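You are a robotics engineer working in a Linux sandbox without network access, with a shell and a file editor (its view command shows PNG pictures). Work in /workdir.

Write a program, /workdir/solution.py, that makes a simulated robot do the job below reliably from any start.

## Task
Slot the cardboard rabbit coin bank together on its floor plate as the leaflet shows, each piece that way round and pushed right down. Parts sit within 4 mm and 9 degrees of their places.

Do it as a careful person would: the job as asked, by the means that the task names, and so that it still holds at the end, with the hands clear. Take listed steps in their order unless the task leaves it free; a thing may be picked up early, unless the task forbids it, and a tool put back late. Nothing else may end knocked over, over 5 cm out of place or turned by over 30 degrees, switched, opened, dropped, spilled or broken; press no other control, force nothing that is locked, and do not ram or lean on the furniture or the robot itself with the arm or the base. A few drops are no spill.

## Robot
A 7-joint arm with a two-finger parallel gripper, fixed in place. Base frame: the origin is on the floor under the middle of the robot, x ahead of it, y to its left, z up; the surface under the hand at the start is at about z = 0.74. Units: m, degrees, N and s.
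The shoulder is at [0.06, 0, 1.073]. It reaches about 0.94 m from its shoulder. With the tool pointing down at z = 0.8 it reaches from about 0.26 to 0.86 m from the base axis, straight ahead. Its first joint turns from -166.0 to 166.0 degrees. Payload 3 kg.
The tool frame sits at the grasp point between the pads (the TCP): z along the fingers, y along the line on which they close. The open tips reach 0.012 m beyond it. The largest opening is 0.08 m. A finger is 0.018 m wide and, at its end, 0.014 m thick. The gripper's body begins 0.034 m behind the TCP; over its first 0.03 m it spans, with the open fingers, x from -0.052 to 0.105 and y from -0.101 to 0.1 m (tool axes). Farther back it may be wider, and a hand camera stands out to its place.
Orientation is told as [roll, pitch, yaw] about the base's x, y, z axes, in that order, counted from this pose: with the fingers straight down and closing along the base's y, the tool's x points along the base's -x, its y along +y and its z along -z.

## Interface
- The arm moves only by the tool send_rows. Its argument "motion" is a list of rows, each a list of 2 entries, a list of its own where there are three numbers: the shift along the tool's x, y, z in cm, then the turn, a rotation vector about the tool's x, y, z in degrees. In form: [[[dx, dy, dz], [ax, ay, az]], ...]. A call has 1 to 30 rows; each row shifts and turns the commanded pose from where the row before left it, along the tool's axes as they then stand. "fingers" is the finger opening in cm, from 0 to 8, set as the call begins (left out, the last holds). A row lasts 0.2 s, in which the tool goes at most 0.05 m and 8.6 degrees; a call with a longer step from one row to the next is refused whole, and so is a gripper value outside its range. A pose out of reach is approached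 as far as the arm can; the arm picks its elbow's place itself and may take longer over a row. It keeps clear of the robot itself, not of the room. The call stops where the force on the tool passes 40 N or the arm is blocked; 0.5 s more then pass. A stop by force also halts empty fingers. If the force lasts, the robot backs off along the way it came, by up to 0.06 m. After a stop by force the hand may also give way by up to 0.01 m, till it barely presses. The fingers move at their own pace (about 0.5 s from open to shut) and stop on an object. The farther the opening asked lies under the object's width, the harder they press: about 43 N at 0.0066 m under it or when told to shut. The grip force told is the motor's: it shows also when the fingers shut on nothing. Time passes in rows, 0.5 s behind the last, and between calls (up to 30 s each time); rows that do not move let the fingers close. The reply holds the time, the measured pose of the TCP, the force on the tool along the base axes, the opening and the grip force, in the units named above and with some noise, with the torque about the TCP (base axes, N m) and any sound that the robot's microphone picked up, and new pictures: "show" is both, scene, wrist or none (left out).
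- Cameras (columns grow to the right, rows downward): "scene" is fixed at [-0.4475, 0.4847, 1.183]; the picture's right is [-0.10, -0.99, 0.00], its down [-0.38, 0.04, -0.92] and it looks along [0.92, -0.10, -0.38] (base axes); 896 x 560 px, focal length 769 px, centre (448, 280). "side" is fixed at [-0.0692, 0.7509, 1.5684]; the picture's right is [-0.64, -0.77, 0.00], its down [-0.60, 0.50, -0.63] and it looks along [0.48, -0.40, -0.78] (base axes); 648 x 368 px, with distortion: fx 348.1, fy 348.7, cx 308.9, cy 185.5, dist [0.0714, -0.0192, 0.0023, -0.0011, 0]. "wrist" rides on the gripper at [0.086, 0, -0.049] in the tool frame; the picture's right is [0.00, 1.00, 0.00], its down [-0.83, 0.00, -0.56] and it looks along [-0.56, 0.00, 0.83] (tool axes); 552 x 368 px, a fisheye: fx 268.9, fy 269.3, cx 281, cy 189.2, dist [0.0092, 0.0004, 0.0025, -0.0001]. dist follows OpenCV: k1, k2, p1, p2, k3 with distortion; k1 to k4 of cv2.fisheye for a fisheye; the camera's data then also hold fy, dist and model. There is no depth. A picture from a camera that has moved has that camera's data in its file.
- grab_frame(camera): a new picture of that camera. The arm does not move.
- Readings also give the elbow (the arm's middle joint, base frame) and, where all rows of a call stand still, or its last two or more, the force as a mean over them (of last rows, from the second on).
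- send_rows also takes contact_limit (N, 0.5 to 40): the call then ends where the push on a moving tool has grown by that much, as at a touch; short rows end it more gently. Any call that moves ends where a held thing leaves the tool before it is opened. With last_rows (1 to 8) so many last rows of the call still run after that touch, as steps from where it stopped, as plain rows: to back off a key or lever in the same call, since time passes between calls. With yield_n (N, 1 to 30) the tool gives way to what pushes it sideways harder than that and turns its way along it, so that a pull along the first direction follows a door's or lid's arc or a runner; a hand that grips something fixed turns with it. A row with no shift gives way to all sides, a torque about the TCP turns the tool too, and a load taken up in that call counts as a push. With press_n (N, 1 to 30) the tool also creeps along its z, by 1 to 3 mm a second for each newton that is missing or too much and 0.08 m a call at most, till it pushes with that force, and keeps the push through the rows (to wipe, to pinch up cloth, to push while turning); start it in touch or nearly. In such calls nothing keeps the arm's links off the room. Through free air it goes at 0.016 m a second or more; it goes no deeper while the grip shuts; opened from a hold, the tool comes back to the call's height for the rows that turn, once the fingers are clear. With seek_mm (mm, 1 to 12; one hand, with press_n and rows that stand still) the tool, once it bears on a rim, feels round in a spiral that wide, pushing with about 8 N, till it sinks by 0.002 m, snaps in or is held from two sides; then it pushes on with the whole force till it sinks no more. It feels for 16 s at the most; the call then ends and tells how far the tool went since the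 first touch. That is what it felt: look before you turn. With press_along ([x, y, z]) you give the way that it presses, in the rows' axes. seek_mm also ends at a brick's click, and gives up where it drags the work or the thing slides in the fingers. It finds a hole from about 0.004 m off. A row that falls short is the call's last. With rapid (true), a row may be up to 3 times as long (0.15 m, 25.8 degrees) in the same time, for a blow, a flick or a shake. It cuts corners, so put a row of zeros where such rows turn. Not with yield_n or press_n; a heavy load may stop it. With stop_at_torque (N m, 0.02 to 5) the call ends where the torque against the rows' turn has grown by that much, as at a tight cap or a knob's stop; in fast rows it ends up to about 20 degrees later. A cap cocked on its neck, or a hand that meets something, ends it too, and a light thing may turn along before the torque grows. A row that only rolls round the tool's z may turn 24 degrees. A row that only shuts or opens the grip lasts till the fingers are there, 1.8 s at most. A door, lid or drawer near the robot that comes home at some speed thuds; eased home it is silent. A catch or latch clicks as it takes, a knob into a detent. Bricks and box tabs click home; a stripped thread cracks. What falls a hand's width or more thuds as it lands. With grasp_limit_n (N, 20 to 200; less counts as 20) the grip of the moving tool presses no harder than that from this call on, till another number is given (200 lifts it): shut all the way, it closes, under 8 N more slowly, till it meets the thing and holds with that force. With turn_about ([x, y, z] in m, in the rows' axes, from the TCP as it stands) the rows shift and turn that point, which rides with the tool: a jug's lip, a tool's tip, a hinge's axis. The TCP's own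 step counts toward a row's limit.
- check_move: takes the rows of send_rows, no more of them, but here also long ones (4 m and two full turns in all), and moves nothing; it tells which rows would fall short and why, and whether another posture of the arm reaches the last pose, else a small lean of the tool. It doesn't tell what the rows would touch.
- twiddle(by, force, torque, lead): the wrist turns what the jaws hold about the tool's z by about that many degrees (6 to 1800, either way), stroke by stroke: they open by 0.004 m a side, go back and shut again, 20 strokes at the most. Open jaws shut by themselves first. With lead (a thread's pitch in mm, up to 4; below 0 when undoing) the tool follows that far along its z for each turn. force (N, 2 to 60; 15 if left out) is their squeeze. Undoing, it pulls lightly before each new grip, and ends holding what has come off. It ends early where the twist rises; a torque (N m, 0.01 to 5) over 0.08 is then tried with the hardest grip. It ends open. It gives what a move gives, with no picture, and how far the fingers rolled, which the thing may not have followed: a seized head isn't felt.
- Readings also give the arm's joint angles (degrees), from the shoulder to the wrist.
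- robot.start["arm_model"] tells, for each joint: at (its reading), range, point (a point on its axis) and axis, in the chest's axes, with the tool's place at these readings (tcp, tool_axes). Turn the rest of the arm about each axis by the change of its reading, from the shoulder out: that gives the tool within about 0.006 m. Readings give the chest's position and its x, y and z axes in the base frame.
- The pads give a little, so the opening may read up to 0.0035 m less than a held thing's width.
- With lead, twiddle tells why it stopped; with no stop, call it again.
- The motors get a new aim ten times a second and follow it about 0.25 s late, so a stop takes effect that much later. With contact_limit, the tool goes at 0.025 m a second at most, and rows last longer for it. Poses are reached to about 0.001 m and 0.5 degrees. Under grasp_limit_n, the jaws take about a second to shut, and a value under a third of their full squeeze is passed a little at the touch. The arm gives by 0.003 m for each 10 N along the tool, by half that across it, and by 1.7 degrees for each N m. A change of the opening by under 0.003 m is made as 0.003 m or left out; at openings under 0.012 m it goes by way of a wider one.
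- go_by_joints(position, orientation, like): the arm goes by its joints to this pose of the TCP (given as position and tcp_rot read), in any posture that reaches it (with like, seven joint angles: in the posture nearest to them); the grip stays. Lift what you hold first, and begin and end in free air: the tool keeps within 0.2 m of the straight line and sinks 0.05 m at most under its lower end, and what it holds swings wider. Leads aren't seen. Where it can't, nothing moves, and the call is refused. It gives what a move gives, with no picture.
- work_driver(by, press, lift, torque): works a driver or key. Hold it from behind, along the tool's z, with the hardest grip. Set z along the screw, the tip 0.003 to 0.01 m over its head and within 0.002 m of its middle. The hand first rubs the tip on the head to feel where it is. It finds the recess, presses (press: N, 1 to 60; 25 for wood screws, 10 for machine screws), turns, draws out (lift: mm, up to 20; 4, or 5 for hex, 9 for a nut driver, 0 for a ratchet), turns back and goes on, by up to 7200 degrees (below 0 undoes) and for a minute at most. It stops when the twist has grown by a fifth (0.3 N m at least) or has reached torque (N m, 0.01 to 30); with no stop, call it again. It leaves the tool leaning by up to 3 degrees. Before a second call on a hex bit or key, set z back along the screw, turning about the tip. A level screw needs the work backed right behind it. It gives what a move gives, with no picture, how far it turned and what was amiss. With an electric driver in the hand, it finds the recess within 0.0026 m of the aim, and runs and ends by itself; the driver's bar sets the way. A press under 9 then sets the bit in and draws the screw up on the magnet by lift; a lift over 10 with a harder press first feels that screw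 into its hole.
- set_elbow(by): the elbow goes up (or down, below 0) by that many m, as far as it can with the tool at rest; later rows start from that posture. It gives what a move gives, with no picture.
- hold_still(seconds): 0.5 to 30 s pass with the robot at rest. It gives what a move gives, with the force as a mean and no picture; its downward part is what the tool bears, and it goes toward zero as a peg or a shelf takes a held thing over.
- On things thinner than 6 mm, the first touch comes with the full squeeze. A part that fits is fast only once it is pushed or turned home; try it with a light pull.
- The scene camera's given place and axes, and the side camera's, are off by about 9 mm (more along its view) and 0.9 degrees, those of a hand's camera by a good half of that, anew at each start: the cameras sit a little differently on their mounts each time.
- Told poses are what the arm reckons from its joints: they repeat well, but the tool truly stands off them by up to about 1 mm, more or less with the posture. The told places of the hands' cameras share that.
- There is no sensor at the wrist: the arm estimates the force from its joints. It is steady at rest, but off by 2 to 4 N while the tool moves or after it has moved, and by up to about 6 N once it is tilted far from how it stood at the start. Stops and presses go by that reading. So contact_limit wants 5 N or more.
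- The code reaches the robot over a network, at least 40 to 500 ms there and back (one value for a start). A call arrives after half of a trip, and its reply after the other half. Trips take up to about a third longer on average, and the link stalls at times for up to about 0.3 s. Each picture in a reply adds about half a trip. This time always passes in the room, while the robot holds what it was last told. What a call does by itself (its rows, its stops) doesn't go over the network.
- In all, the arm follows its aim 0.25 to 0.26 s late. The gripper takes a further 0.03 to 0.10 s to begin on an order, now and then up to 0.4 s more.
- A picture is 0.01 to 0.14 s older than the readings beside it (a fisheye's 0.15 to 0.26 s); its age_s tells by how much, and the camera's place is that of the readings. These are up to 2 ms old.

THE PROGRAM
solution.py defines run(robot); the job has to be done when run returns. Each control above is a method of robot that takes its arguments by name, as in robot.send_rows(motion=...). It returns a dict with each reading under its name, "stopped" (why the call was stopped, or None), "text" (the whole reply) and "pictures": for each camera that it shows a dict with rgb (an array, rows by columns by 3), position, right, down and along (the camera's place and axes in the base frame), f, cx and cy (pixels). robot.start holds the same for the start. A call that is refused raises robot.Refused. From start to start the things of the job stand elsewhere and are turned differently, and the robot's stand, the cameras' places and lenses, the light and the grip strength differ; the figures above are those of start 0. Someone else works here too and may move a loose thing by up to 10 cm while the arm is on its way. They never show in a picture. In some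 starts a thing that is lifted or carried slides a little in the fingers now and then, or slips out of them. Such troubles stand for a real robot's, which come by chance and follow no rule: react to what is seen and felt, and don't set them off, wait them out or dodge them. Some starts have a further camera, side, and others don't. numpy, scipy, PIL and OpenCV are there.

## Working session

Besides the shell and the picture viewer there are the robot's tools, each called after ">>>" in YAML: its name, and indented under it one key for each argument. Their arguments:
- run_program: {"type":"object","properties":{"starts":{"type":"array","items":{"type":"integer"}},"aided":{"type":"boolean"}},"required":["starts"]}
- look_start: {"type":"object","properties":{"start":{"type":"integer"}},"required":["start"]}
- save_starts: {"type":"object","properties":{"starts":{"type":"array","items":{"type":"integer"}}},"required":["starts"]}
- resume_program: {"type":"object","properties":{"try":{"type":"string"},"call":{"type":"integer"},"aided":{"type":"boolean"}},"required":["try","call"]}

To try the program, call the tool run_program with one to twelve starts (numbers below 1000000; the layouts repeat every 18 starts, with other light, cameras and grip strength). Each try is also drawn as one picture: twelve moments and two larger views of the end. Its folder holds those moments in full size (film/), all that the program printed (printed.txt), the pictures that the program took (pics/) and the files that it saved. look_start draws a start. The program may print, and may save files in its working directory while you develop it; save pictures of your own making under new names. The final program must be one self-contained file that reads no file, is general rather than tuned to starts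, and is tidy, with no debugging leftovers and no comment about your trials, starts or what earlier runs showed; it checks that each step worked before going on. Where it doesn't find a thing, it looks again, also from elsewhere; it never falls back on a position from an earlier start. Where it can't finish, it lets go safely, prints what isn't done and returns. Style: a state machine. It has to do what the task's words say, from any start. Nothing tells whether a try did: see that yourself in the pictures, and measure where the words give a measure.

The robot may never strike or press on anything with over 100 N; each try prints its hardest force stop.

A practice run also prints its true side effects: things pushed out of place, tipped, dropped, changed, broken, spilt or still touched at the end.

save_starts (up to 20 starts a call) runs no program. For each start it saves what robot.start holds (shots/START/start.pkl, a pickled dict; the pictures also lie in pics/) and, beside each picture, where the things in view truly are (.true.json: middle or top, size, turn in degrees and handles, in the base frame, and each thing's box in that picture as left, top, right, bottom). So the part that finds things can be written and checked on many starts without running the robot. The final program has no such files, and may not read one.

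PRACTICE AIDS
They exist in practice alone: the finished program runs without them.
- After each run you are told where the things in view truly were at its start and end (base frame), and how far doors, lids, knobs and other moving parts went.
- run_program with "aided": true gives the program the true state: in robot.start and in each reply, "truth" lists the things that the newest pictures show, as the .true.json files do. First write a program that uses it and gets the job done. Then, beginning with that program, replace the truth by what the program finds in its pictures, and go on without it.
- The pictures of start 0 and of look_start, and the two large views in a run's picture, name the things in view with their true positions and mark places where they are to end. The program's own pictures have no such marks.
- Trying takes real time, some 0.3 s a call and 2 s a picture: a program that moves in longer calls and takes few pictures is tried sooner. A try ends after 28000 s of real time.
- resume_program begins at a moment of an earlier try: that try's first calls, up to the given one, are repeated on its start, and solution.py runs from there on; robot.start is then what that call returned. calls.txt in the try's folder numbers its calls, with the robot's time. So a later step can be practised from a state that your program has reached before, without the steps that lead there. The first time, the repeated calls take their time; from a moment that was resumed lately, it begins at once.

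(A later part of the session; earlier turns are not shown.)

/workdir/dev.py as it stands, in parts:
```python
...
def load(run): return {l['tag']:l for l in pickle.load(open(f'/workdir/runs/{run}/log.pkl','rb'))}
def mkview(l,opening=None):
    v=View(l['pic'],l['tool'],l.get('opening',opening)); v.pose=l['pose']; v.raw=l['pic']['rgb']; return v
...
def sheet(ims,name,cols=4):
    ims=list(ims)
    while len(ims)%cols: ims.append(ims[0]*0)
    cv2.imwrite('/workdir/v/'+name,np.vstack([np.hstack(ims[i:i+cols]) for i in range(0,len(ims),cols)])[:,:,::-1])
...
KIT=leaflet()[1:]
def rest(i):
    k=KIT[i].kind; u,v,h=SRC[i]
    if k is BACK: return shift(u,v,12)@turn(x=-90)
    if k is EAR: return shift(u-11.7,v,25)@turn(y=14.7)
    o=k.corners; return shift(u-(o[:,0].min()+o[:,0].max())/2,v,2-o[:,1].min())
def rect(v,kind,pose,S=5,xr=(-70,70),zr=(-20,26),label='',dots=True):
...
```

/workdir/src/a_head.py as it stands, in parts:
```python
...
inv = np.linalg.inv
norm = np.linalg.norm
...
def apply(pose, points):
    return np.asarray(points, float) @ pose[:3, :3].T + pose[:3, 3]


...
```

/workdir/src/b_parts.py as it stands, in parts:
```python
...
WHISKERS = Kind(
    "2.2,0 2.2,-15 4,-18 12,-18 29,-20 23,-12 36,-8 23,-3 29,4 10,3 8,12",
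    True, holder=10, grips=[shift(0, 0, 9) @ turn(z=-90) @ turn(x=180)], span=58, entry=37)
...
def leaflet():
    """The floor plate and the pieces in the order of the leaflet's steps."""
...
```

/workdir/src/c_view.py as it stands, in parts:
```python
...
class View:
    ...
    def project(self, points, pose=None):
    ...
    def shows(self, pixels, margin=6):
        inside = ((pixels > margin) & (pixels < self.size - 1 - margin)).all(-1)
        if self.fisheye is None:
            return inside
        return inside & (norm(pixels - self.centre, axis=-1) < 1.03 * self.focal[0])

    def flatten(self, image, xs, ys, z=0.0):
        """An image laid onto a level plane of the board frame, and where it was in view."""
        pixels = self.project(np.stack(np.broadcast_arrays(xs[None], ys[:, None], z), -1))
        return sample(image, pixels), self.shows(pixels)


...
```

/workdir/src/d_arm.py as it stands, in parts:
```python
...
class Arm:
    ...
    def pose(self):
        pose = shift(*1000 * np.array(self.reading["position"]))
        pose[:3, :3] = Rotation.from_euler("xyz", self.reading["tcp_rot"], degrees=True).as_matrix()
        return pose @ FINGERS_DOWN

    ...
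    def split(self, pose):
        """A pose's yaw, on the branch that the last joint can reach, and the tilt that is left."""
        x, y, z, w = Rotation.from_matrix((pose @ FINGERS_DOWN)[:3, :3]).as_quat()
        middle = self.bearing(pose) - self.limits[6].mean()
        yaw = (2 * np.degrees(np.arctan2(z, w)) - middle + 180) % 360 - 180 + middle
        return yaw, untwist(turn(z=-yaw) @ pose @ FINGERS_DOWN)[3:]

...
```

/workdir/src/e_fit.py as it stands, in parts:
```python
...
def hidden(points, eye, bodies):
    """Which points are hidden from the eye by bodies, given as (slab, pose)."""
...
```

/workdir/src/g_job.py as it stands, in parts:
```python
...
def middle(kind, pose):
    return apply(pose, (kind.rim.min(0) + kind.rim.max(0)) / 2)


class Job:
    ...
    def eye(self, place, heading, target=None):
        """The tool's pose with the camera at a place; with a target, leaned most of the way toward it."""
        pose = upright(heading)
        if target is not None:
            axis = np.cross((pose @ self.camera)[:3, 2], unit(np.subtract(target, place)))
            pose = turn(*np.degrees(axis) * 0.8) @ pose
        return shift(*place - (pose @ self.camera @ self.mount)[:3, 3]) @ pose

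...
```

```bash
cd /workdir && grep -l -E "lower.* (26.07|14.68|31.75|7.45|9.24)$" runs/01*/log.txt; for p in 26.07 14.68 31.75 9.24; do f=$(grep -l -E "lower.* $p$" runs/01*/log.txt); echo $f; grep -B9 -A6 -E "lower.* $p$" $f | cut -c1-150; done; cat runs/010_start13/printed.txt runs/010_start8/printed.txt
```

```text
runs/010_start13/log.txt
runs/010_start5/log.txt
runs/011_start29/log.txt
runs/010_start13/log.txt
== carry tail
   call 30 {} t 472.5 F [-1.3, -0.9, -0.7] w 0.0038 26.9 j [88.9, 15.3, -27.7, 148.9, 21.9, 18.7, -25.7]  ['mean force: [-0.94, -0.78, -0.61]']
   call 1 {'show': 'both'} t 473.6 F [-1.3, -0.9, -0.6] w 0.0038 26.5 j [89.0, 15.3, -27.7, 148.9, 21.9, 18.8, -25.6]  ['mean force: [-1.33, -0.9, -0.
   pic 5 shown0 off aim [ 0.3 -0.4 -0.1  0.1 -0.1  0.2]
   call 28 {'show': 'wrist'} t 480.4 F [-0.4, -0.7, 0.4] w 0.0038 27.2 j [72.2, 30.9, -40.4, 111.7, 56.2, 65.4, 45.0]  ['mean force: [-0.21, -0.51, 0.
   pic 5 carry0 off aim [-0.2 -0.2  0.1 -0.1  0.1 -0.3]
== insert tail
   call 1 {} t 481.7 F [-0.3, -0.5, 0.0] w 0.0038 27.1 j [71.9, 31.6, -39.9, 111.6, 56.8, 65.0, 44.5]  
   call 20 {'contact_limit': 8} t 484.5 F [-1.5, -0.9, 1.4] w 0.0038 26.9 j [71.0, 32.8, -38.8, 111.4, 57.6, 64.4, 43.7] STOP stopped in row 9: the fo
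   lower [ 12.4   0.7 -22.9  -0.1   0.2  -0.3] 26.07
   call 2 {} t 485.8 F [-1.7, -0.5, -1.4] w 0.0038 27.6 j [71.4, 32.5, -39.1, 111.5, 57.2, 64.4, 44.8]  
   call 16 {'contact_limit': 8} t 487.6 F [0.8, -0.5, 0.7] w 0.0038 27.1 j [71.0, 32.7, -38.7, 111.3, 57.3, 64.3, 44.7] STOP stopped in row 5: the for
   lower [ 13.2   0.1 -22.    0.    0.1   0.4] 25.67
   call 2 {} t 488.9 F [0.0, -0.7, -0.4] w 0.0038 26.8 j [71.4, 32.1, -38.9, 111.9, 56.7, 63.9, 44.6]  
   call 16 {'contact_limit': 8} t 490.8 F [0.1, -0.3, 2.0] w 0.0038 27.1 j [70.9, 32.4, -38.5, 111.8, 57.2, 63.7, 44.0] STOP stopped in row 5: the for
   lower [ 12.9   0.5 -22.2  -0.1  -0.1  -0.2] 25.67
runs/010_start5/log.txt
   pic 7 grasp2 off aim [ 0.5 -0.7  0.2  0.5  0.1  0.1]
== carry near foot
   call 25 {'show': 'both'} t 392.7 F [-0.4, 0.6, -0.4] w 0.0032 23.7 j [55.4, 20.2, 5.1, 138.1, -5.3, 21.5, -6.4]  ['mean force: [-0.14, 0.93, -0.43]
   pic 7 shown1 off aim [-0.4 -1.3  0.2  0.4 -0.2 -0.3]
   call 25 {'show': 'wrist'} t 398.7 F [0.1, 1.2, -0.3] w 0.0032 24.2 j [61.1, 38.0, 5.4, 102.0, -38.1, 57.6, -43.7]  ['mean force: [0.22, 1.43, -0.55
   pic 7 carry0 off aim [ 0.5 -1.5 -0.6  0.5 -0.2  0. ]
== insert near foot
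   call 1 {} t 400.0 F [1.3, 2.1, 0.5] w 0.0032 24.3 j [61.2, 38.9, 5.3, 101.7, -38.3, 57.1, -43.2]  ['stops so far: 1, the hardest at 40 N']
   call 17 {'contact_limit': 8} t 403.3 F [0.9, 1.8, 1.0] w 0.0032 24.3 j [61.3, 41.0, 5.1, 101.0, -39.0, 56.0, -42.3] STOP stopped in row 12: the for
   lower [  6.7  -1.9 -13.1   0.6  -0.1   0.1] 14.68
   call 2 {} t 404.6 F [0.3, 2.9, 0.0] w 0.0032 23.7 j [61.3, 40.6, 5.2, 101.3, -38.9, 56.5, -42.7]  ['stops so far: 1, the hardest at 40 N']
   call 11 {'contact_limit': 8} t 408.0 F [0.5, 0.7, 0.6] w 0.0032 23.7 j [61.4, 42.6, 4.9, 100.5, -39.4, 55.5, -41.8] STOP stopped in row 11: the for
   lower [ 0.8  0.8 -0.3  0.2  0.2 -0.1] 0.68
== release near foot
   call 1 {} t 409.1 F [0.1, 0.6, 2.8] w 0.0032 23.8 j [61.1, 42.7, 5.2, 100.3, -38.8, 55.7, -42.1]  ['stops so far: 1, the hardest at 40 N']
   call 1 {'fingers': 0.85} t 410.5 F [0.2, 0.9, 0.4] w 0.0084 0.1 j [61.1, 42.8, 5.2, 100.2, -38.8, 55.6, -42.0]  ['mean force: [0.22, 0.88, 0.89]', 
runs/010_start13/log.txt
   pic 2 grasp1 off aim [ 0.3  0.2  0.5  0.  -0.2  0. ]
== carry chest
   call 24 {'show': 'both'} t 337.9 F [0.8, -0.6, -0.2] w 0.0038 26.8 j [26.5, 2.2, 30.1, 150.7, -2.0, 27.6, -8.9]  ['mean force: [0.74, -0.46, -0.11]
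   pic 2 shown0 off aim [ 0.8 -0.3  0.3 -0.2  0.  -0. ]
   call 14 {'show': 'wrist'} t 341.6 F [-0.5, -1.3, 1.4] w 0.0038 27.0 j [27.5, 19.3, 26.4, 116.6, -11.6, 46.4, 15.4]  ['mean force: [-0.15, -1.01, 1.
   pic 2 carry0 off aim [ 0.2 -0.8  0.3 -0.1  0.1 -0.1]
== insert chest
   call 1 {} t 342.7 F [-0.7, -0.1, 0.8] w 0.0038 27.0 j [27.7, 20.2, 26.1, 116.8, -12.1, 45.5, 15.8]  
   call 30 {'contact_limit': 8} t 347.7 F [-1.3, -1.4, 1.3] w 0.0038 27.3 j [28.9, 24.2, 24.5, 117.1, -14.7, 41.5, 17.5] STOP stopped in row 21: the f
   lower [ -0.8  -0.2 -31.7  -0.1  -0.   -0.2] 31.75
   call 2 {} t 348.8 F [0.0, 0.1, -0.9] w 0.0038 26.7 j [28.7, 23.6, 24.7, 117.5, -14.4, 41.7, 17.2]  
   call 19 {'contact_limit': 8} t 353.7 F [-0.3, -0.8, 1.6] w 0.0038 27.1 j [30.0, 27.6, 23.0, 117.2, -16.7, 38.4, 18.7] STOP stopped in row 19: the f
   lower [ 0.5 -0.2 -0.4 -0.1  0.2 -0.1] 0.45
== release chest
   call 1 {} t 354.6 F [0.2, 0.7, 3.1] w 0.0038 27.3 j [30.4, 27.6, 22.7, 117.1, -17.2, 38.5, 19.3]  
   call 1 {'fingers': 0.85} t 355.8 F [0.0, -0.2, 1.4] w 0.0076 0.1 j [30.4, 27.5, 22.7, 117.6, -17.2, 37.6, 19.7]  ['mean force: [0.15, -0.13, 2.2]']
runs/010_start13/log.txt
   pic 1 grasp3 off aim [-0.1  0.4 -0.2  0.  -0.2 -0. ]
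== carry near flank
   call 23 {'show': 'both'} t 199.9 F [0.0, -1.6, 0.9] w 0.0034 27.0 j [51.3, 6.7, 5.5, 150.7, -1.2, 22.7, -9.0]  ['mean force: [0.2, -1.54, 0.73]']
   pic 1 shown2 off aim [ 1.8  0.9  0.4 -0.2 -0.3  0.2]
   call 23 {'show': 'wrist'} t 205.5 F [0.3, -2.1, 2.6] w 0.0034 27.0 j [48.9, 23.7, 0.4, 124.6, 0.2, 31.7, -85.4]  ['mean force: [0.32, -1.82, 2.39]'
   pic 1 carry1 off aim [0.1 1.7 1.  0.  0.  0.5]
== insert near flank
   call 1 {} t 206.6 F [2.1, -1.0, 2.1] w 0.0034 27.1 j [49.0, 24.3, 0.4, 124.6, -0.1, 30.8, -85.2]  
   call 7 {'contact_limit': 8} t 208.1 F [1.5, -1.3, 2.5] w 0.0034 27.4 j [48.6, 24.7, 0.7, 124.4, 0.2, 30.9, -85.5] STOP stopped in row 4: the force 
   lower [ 0.1  1.2 -9.2  0.2 -0.2  0.4] 9.24
   call 2 {} t 209.2 F [-0.3, -1.6, -0.9] w 0.0034 27.1 j [48.8, 24.5, 0.6, 123.9, -0.4, 31.8, -85.5]  
   call 8 {'contact_limit': 8} t 211.2 F [-0.2, -0.4, 1.9] w 0.0034 27.5 j [48.6, 25.2, 0.8, 123.9, -0.4, 31.1, -85.5] STOP stopped in row 6: the forc
   lower [-0.2  0.5 -6.8  0.   0.1 -0.1] 6.84
   call 2 {} t 212.3 F [-0.5, -0.3, -1.3] w 0.0034 26.2 j [48.7, 24.7, 0.7, 124.2, -0.6, 31.1, -85.2]  
   call 7 {'contact_limit': 8} t 214.3 F [-1.4, -0.4, 2.0] w 0.0034 26.6 j [48.6, 25.5, 0.9, 123.9, -0.7, 30.8, -85.2] STOP stopped in row 6: the forc
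   lower [-0.6 -0.5 -4.2 -0.1  0.2 -0.1] 4.24
insert, near flank: blocked
insert, near flank: blocked
insert, tail: blocked
inspect, tail: not where it was
E [-1.1  5.1 -9.1 -0.6 -0.6 -0.2] drawn 0.0 probes 37
insert, rump: blocked
inspect, rump: not where it was
E [-2.4  1.7  0.  -0.2  0.2 -0.2] drawn 0.0 probes 12
```

```bash
cd /workdir && python - <<'E'
from dev import *
L=load('011_start32'); ims=[]
K=leaflet()
for i in (2,3,4,12,13,11,14,10,5):
    p=KIT[i]; got={}
    for t,l in L.items():
        if l['poses'][i+1] is None or not l['seated'][i+1] or t.split()[1][:5] not in('verif','inspe'): continue
        v=mkview(l); eye=apply(inv(p.seat),v.pose[:3,3]); pts=apply(p.seat,p.kind.inside+(0,np.sign(eye[1])*2.2,0))
        oth=[(q.kind,P) for q,P in zip(K,l['poses']) if P is not None and q.name!=p.name]
        vis=(v.shows(v.project(pts))&~hidden(pts,v.pose[:3,3],oth)).mean()*abs(eye[1])/norm(eye)**3
        s=np.sign(eye[1])
        if vis>got.get(s,(0,))[0]: got[s]=(vis,v,t)
    c=middle(p.kind,np.eye(4))
    for s in (-1,1):
        if s in got: ims.append(rect(got[s][1],p.kind,p.seat,2,(c[0]-65,c[0]+65),(c[2]-60,c[2]+60),f'{p.name} {s}',False))
sheet(ims,'sides.png',6)
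E
```

```text
(no output)
```

View /workdir/v/sides.png

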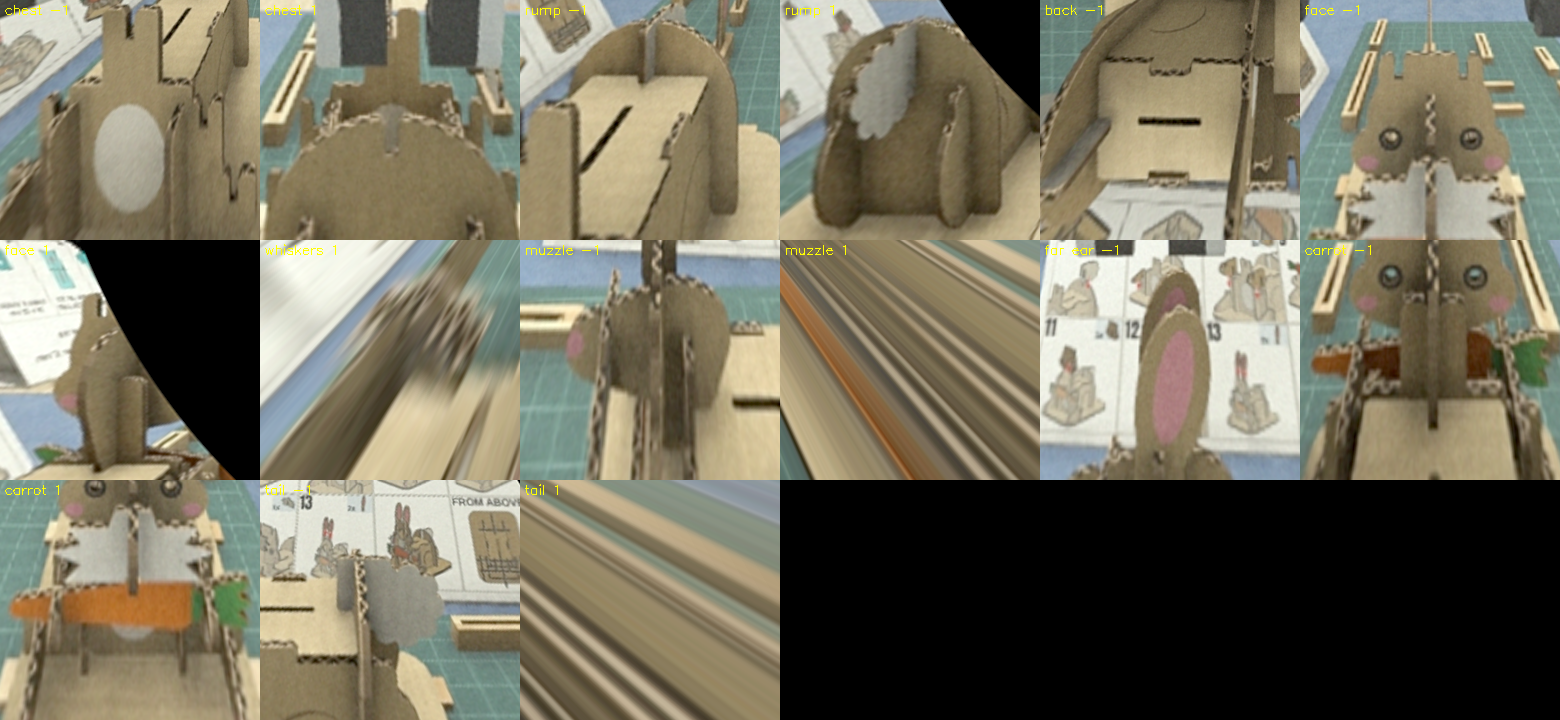

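```bash
cd /workdir && cat > t_wh.py <<'E'
from dev import *
ims=[]
for run in ('011_start32','011_start45'):
    L=load(run)
    l=L['13 inspect0']; v=mkview(l); P=L['13 grasp0']['poses'][14]
    P=P.copy(); P[2,3]=rest(13)[2,3]
    ims.append(rect(v,WHISKERS,P,7,(-42,42),(-26,20),run+' holder'))
    for t in ('13 verify0','14 verify0'):
        l=L[t]; v=mkview(l); P=L['15 verify0']['poses'][14]; ims.append(rect(v,WHISKERS,P,7,(-42,42),(-26,20),t))
sheet(ims,'wh.png',3)
E
python t_wh.py
```

```text
(no output)
```

View /workdir/v/wh.png

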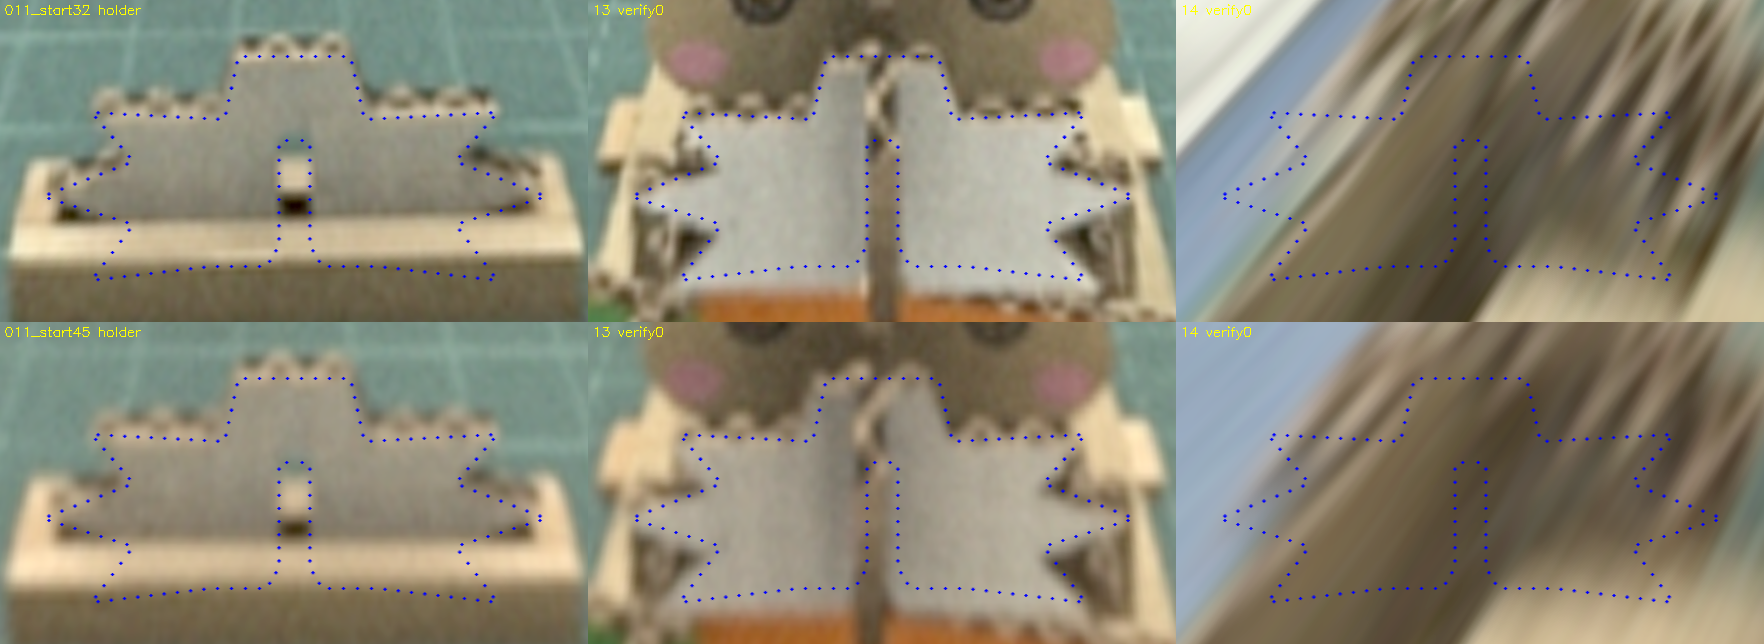

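```bash
cd /workdir && python - <<'E'
from dev import *
L=load('011_start25'); ims=[]
for t,x0 in (('1 top2',0),('1 top3',165),('1 top1',-200)):
    v=mkview(L[t]); xs=np.arange(-120,120,.4)+x0; ys=np.arange(110,-130,-.4)
    im,_=v.flatten(v.raw,xs,ys,8. if x0==0 else 10.); im=im.copy()
    for x in range(-400,400,20): cv2.putText(im,str(x),(int((x-xs[0])/.4),12),0,.35,(255,255,0)); cv2.line(im,(int((x-xs[0])/.4),0),(int((x-xs[0])/.4),20),(255,255,0))
    for y in range(-120,120,20): cv2.putText(im,str(y),(2,int((110-y)/.4)),0,.35,(255,255,0)); cv2.line(im,(0,int((110-y)/.4)),(20,int((110-y)/.4)),(255,255,0))
    ims.append(im)
sheet(ims,'top.png',3)
E
```

```text
(no output)
```

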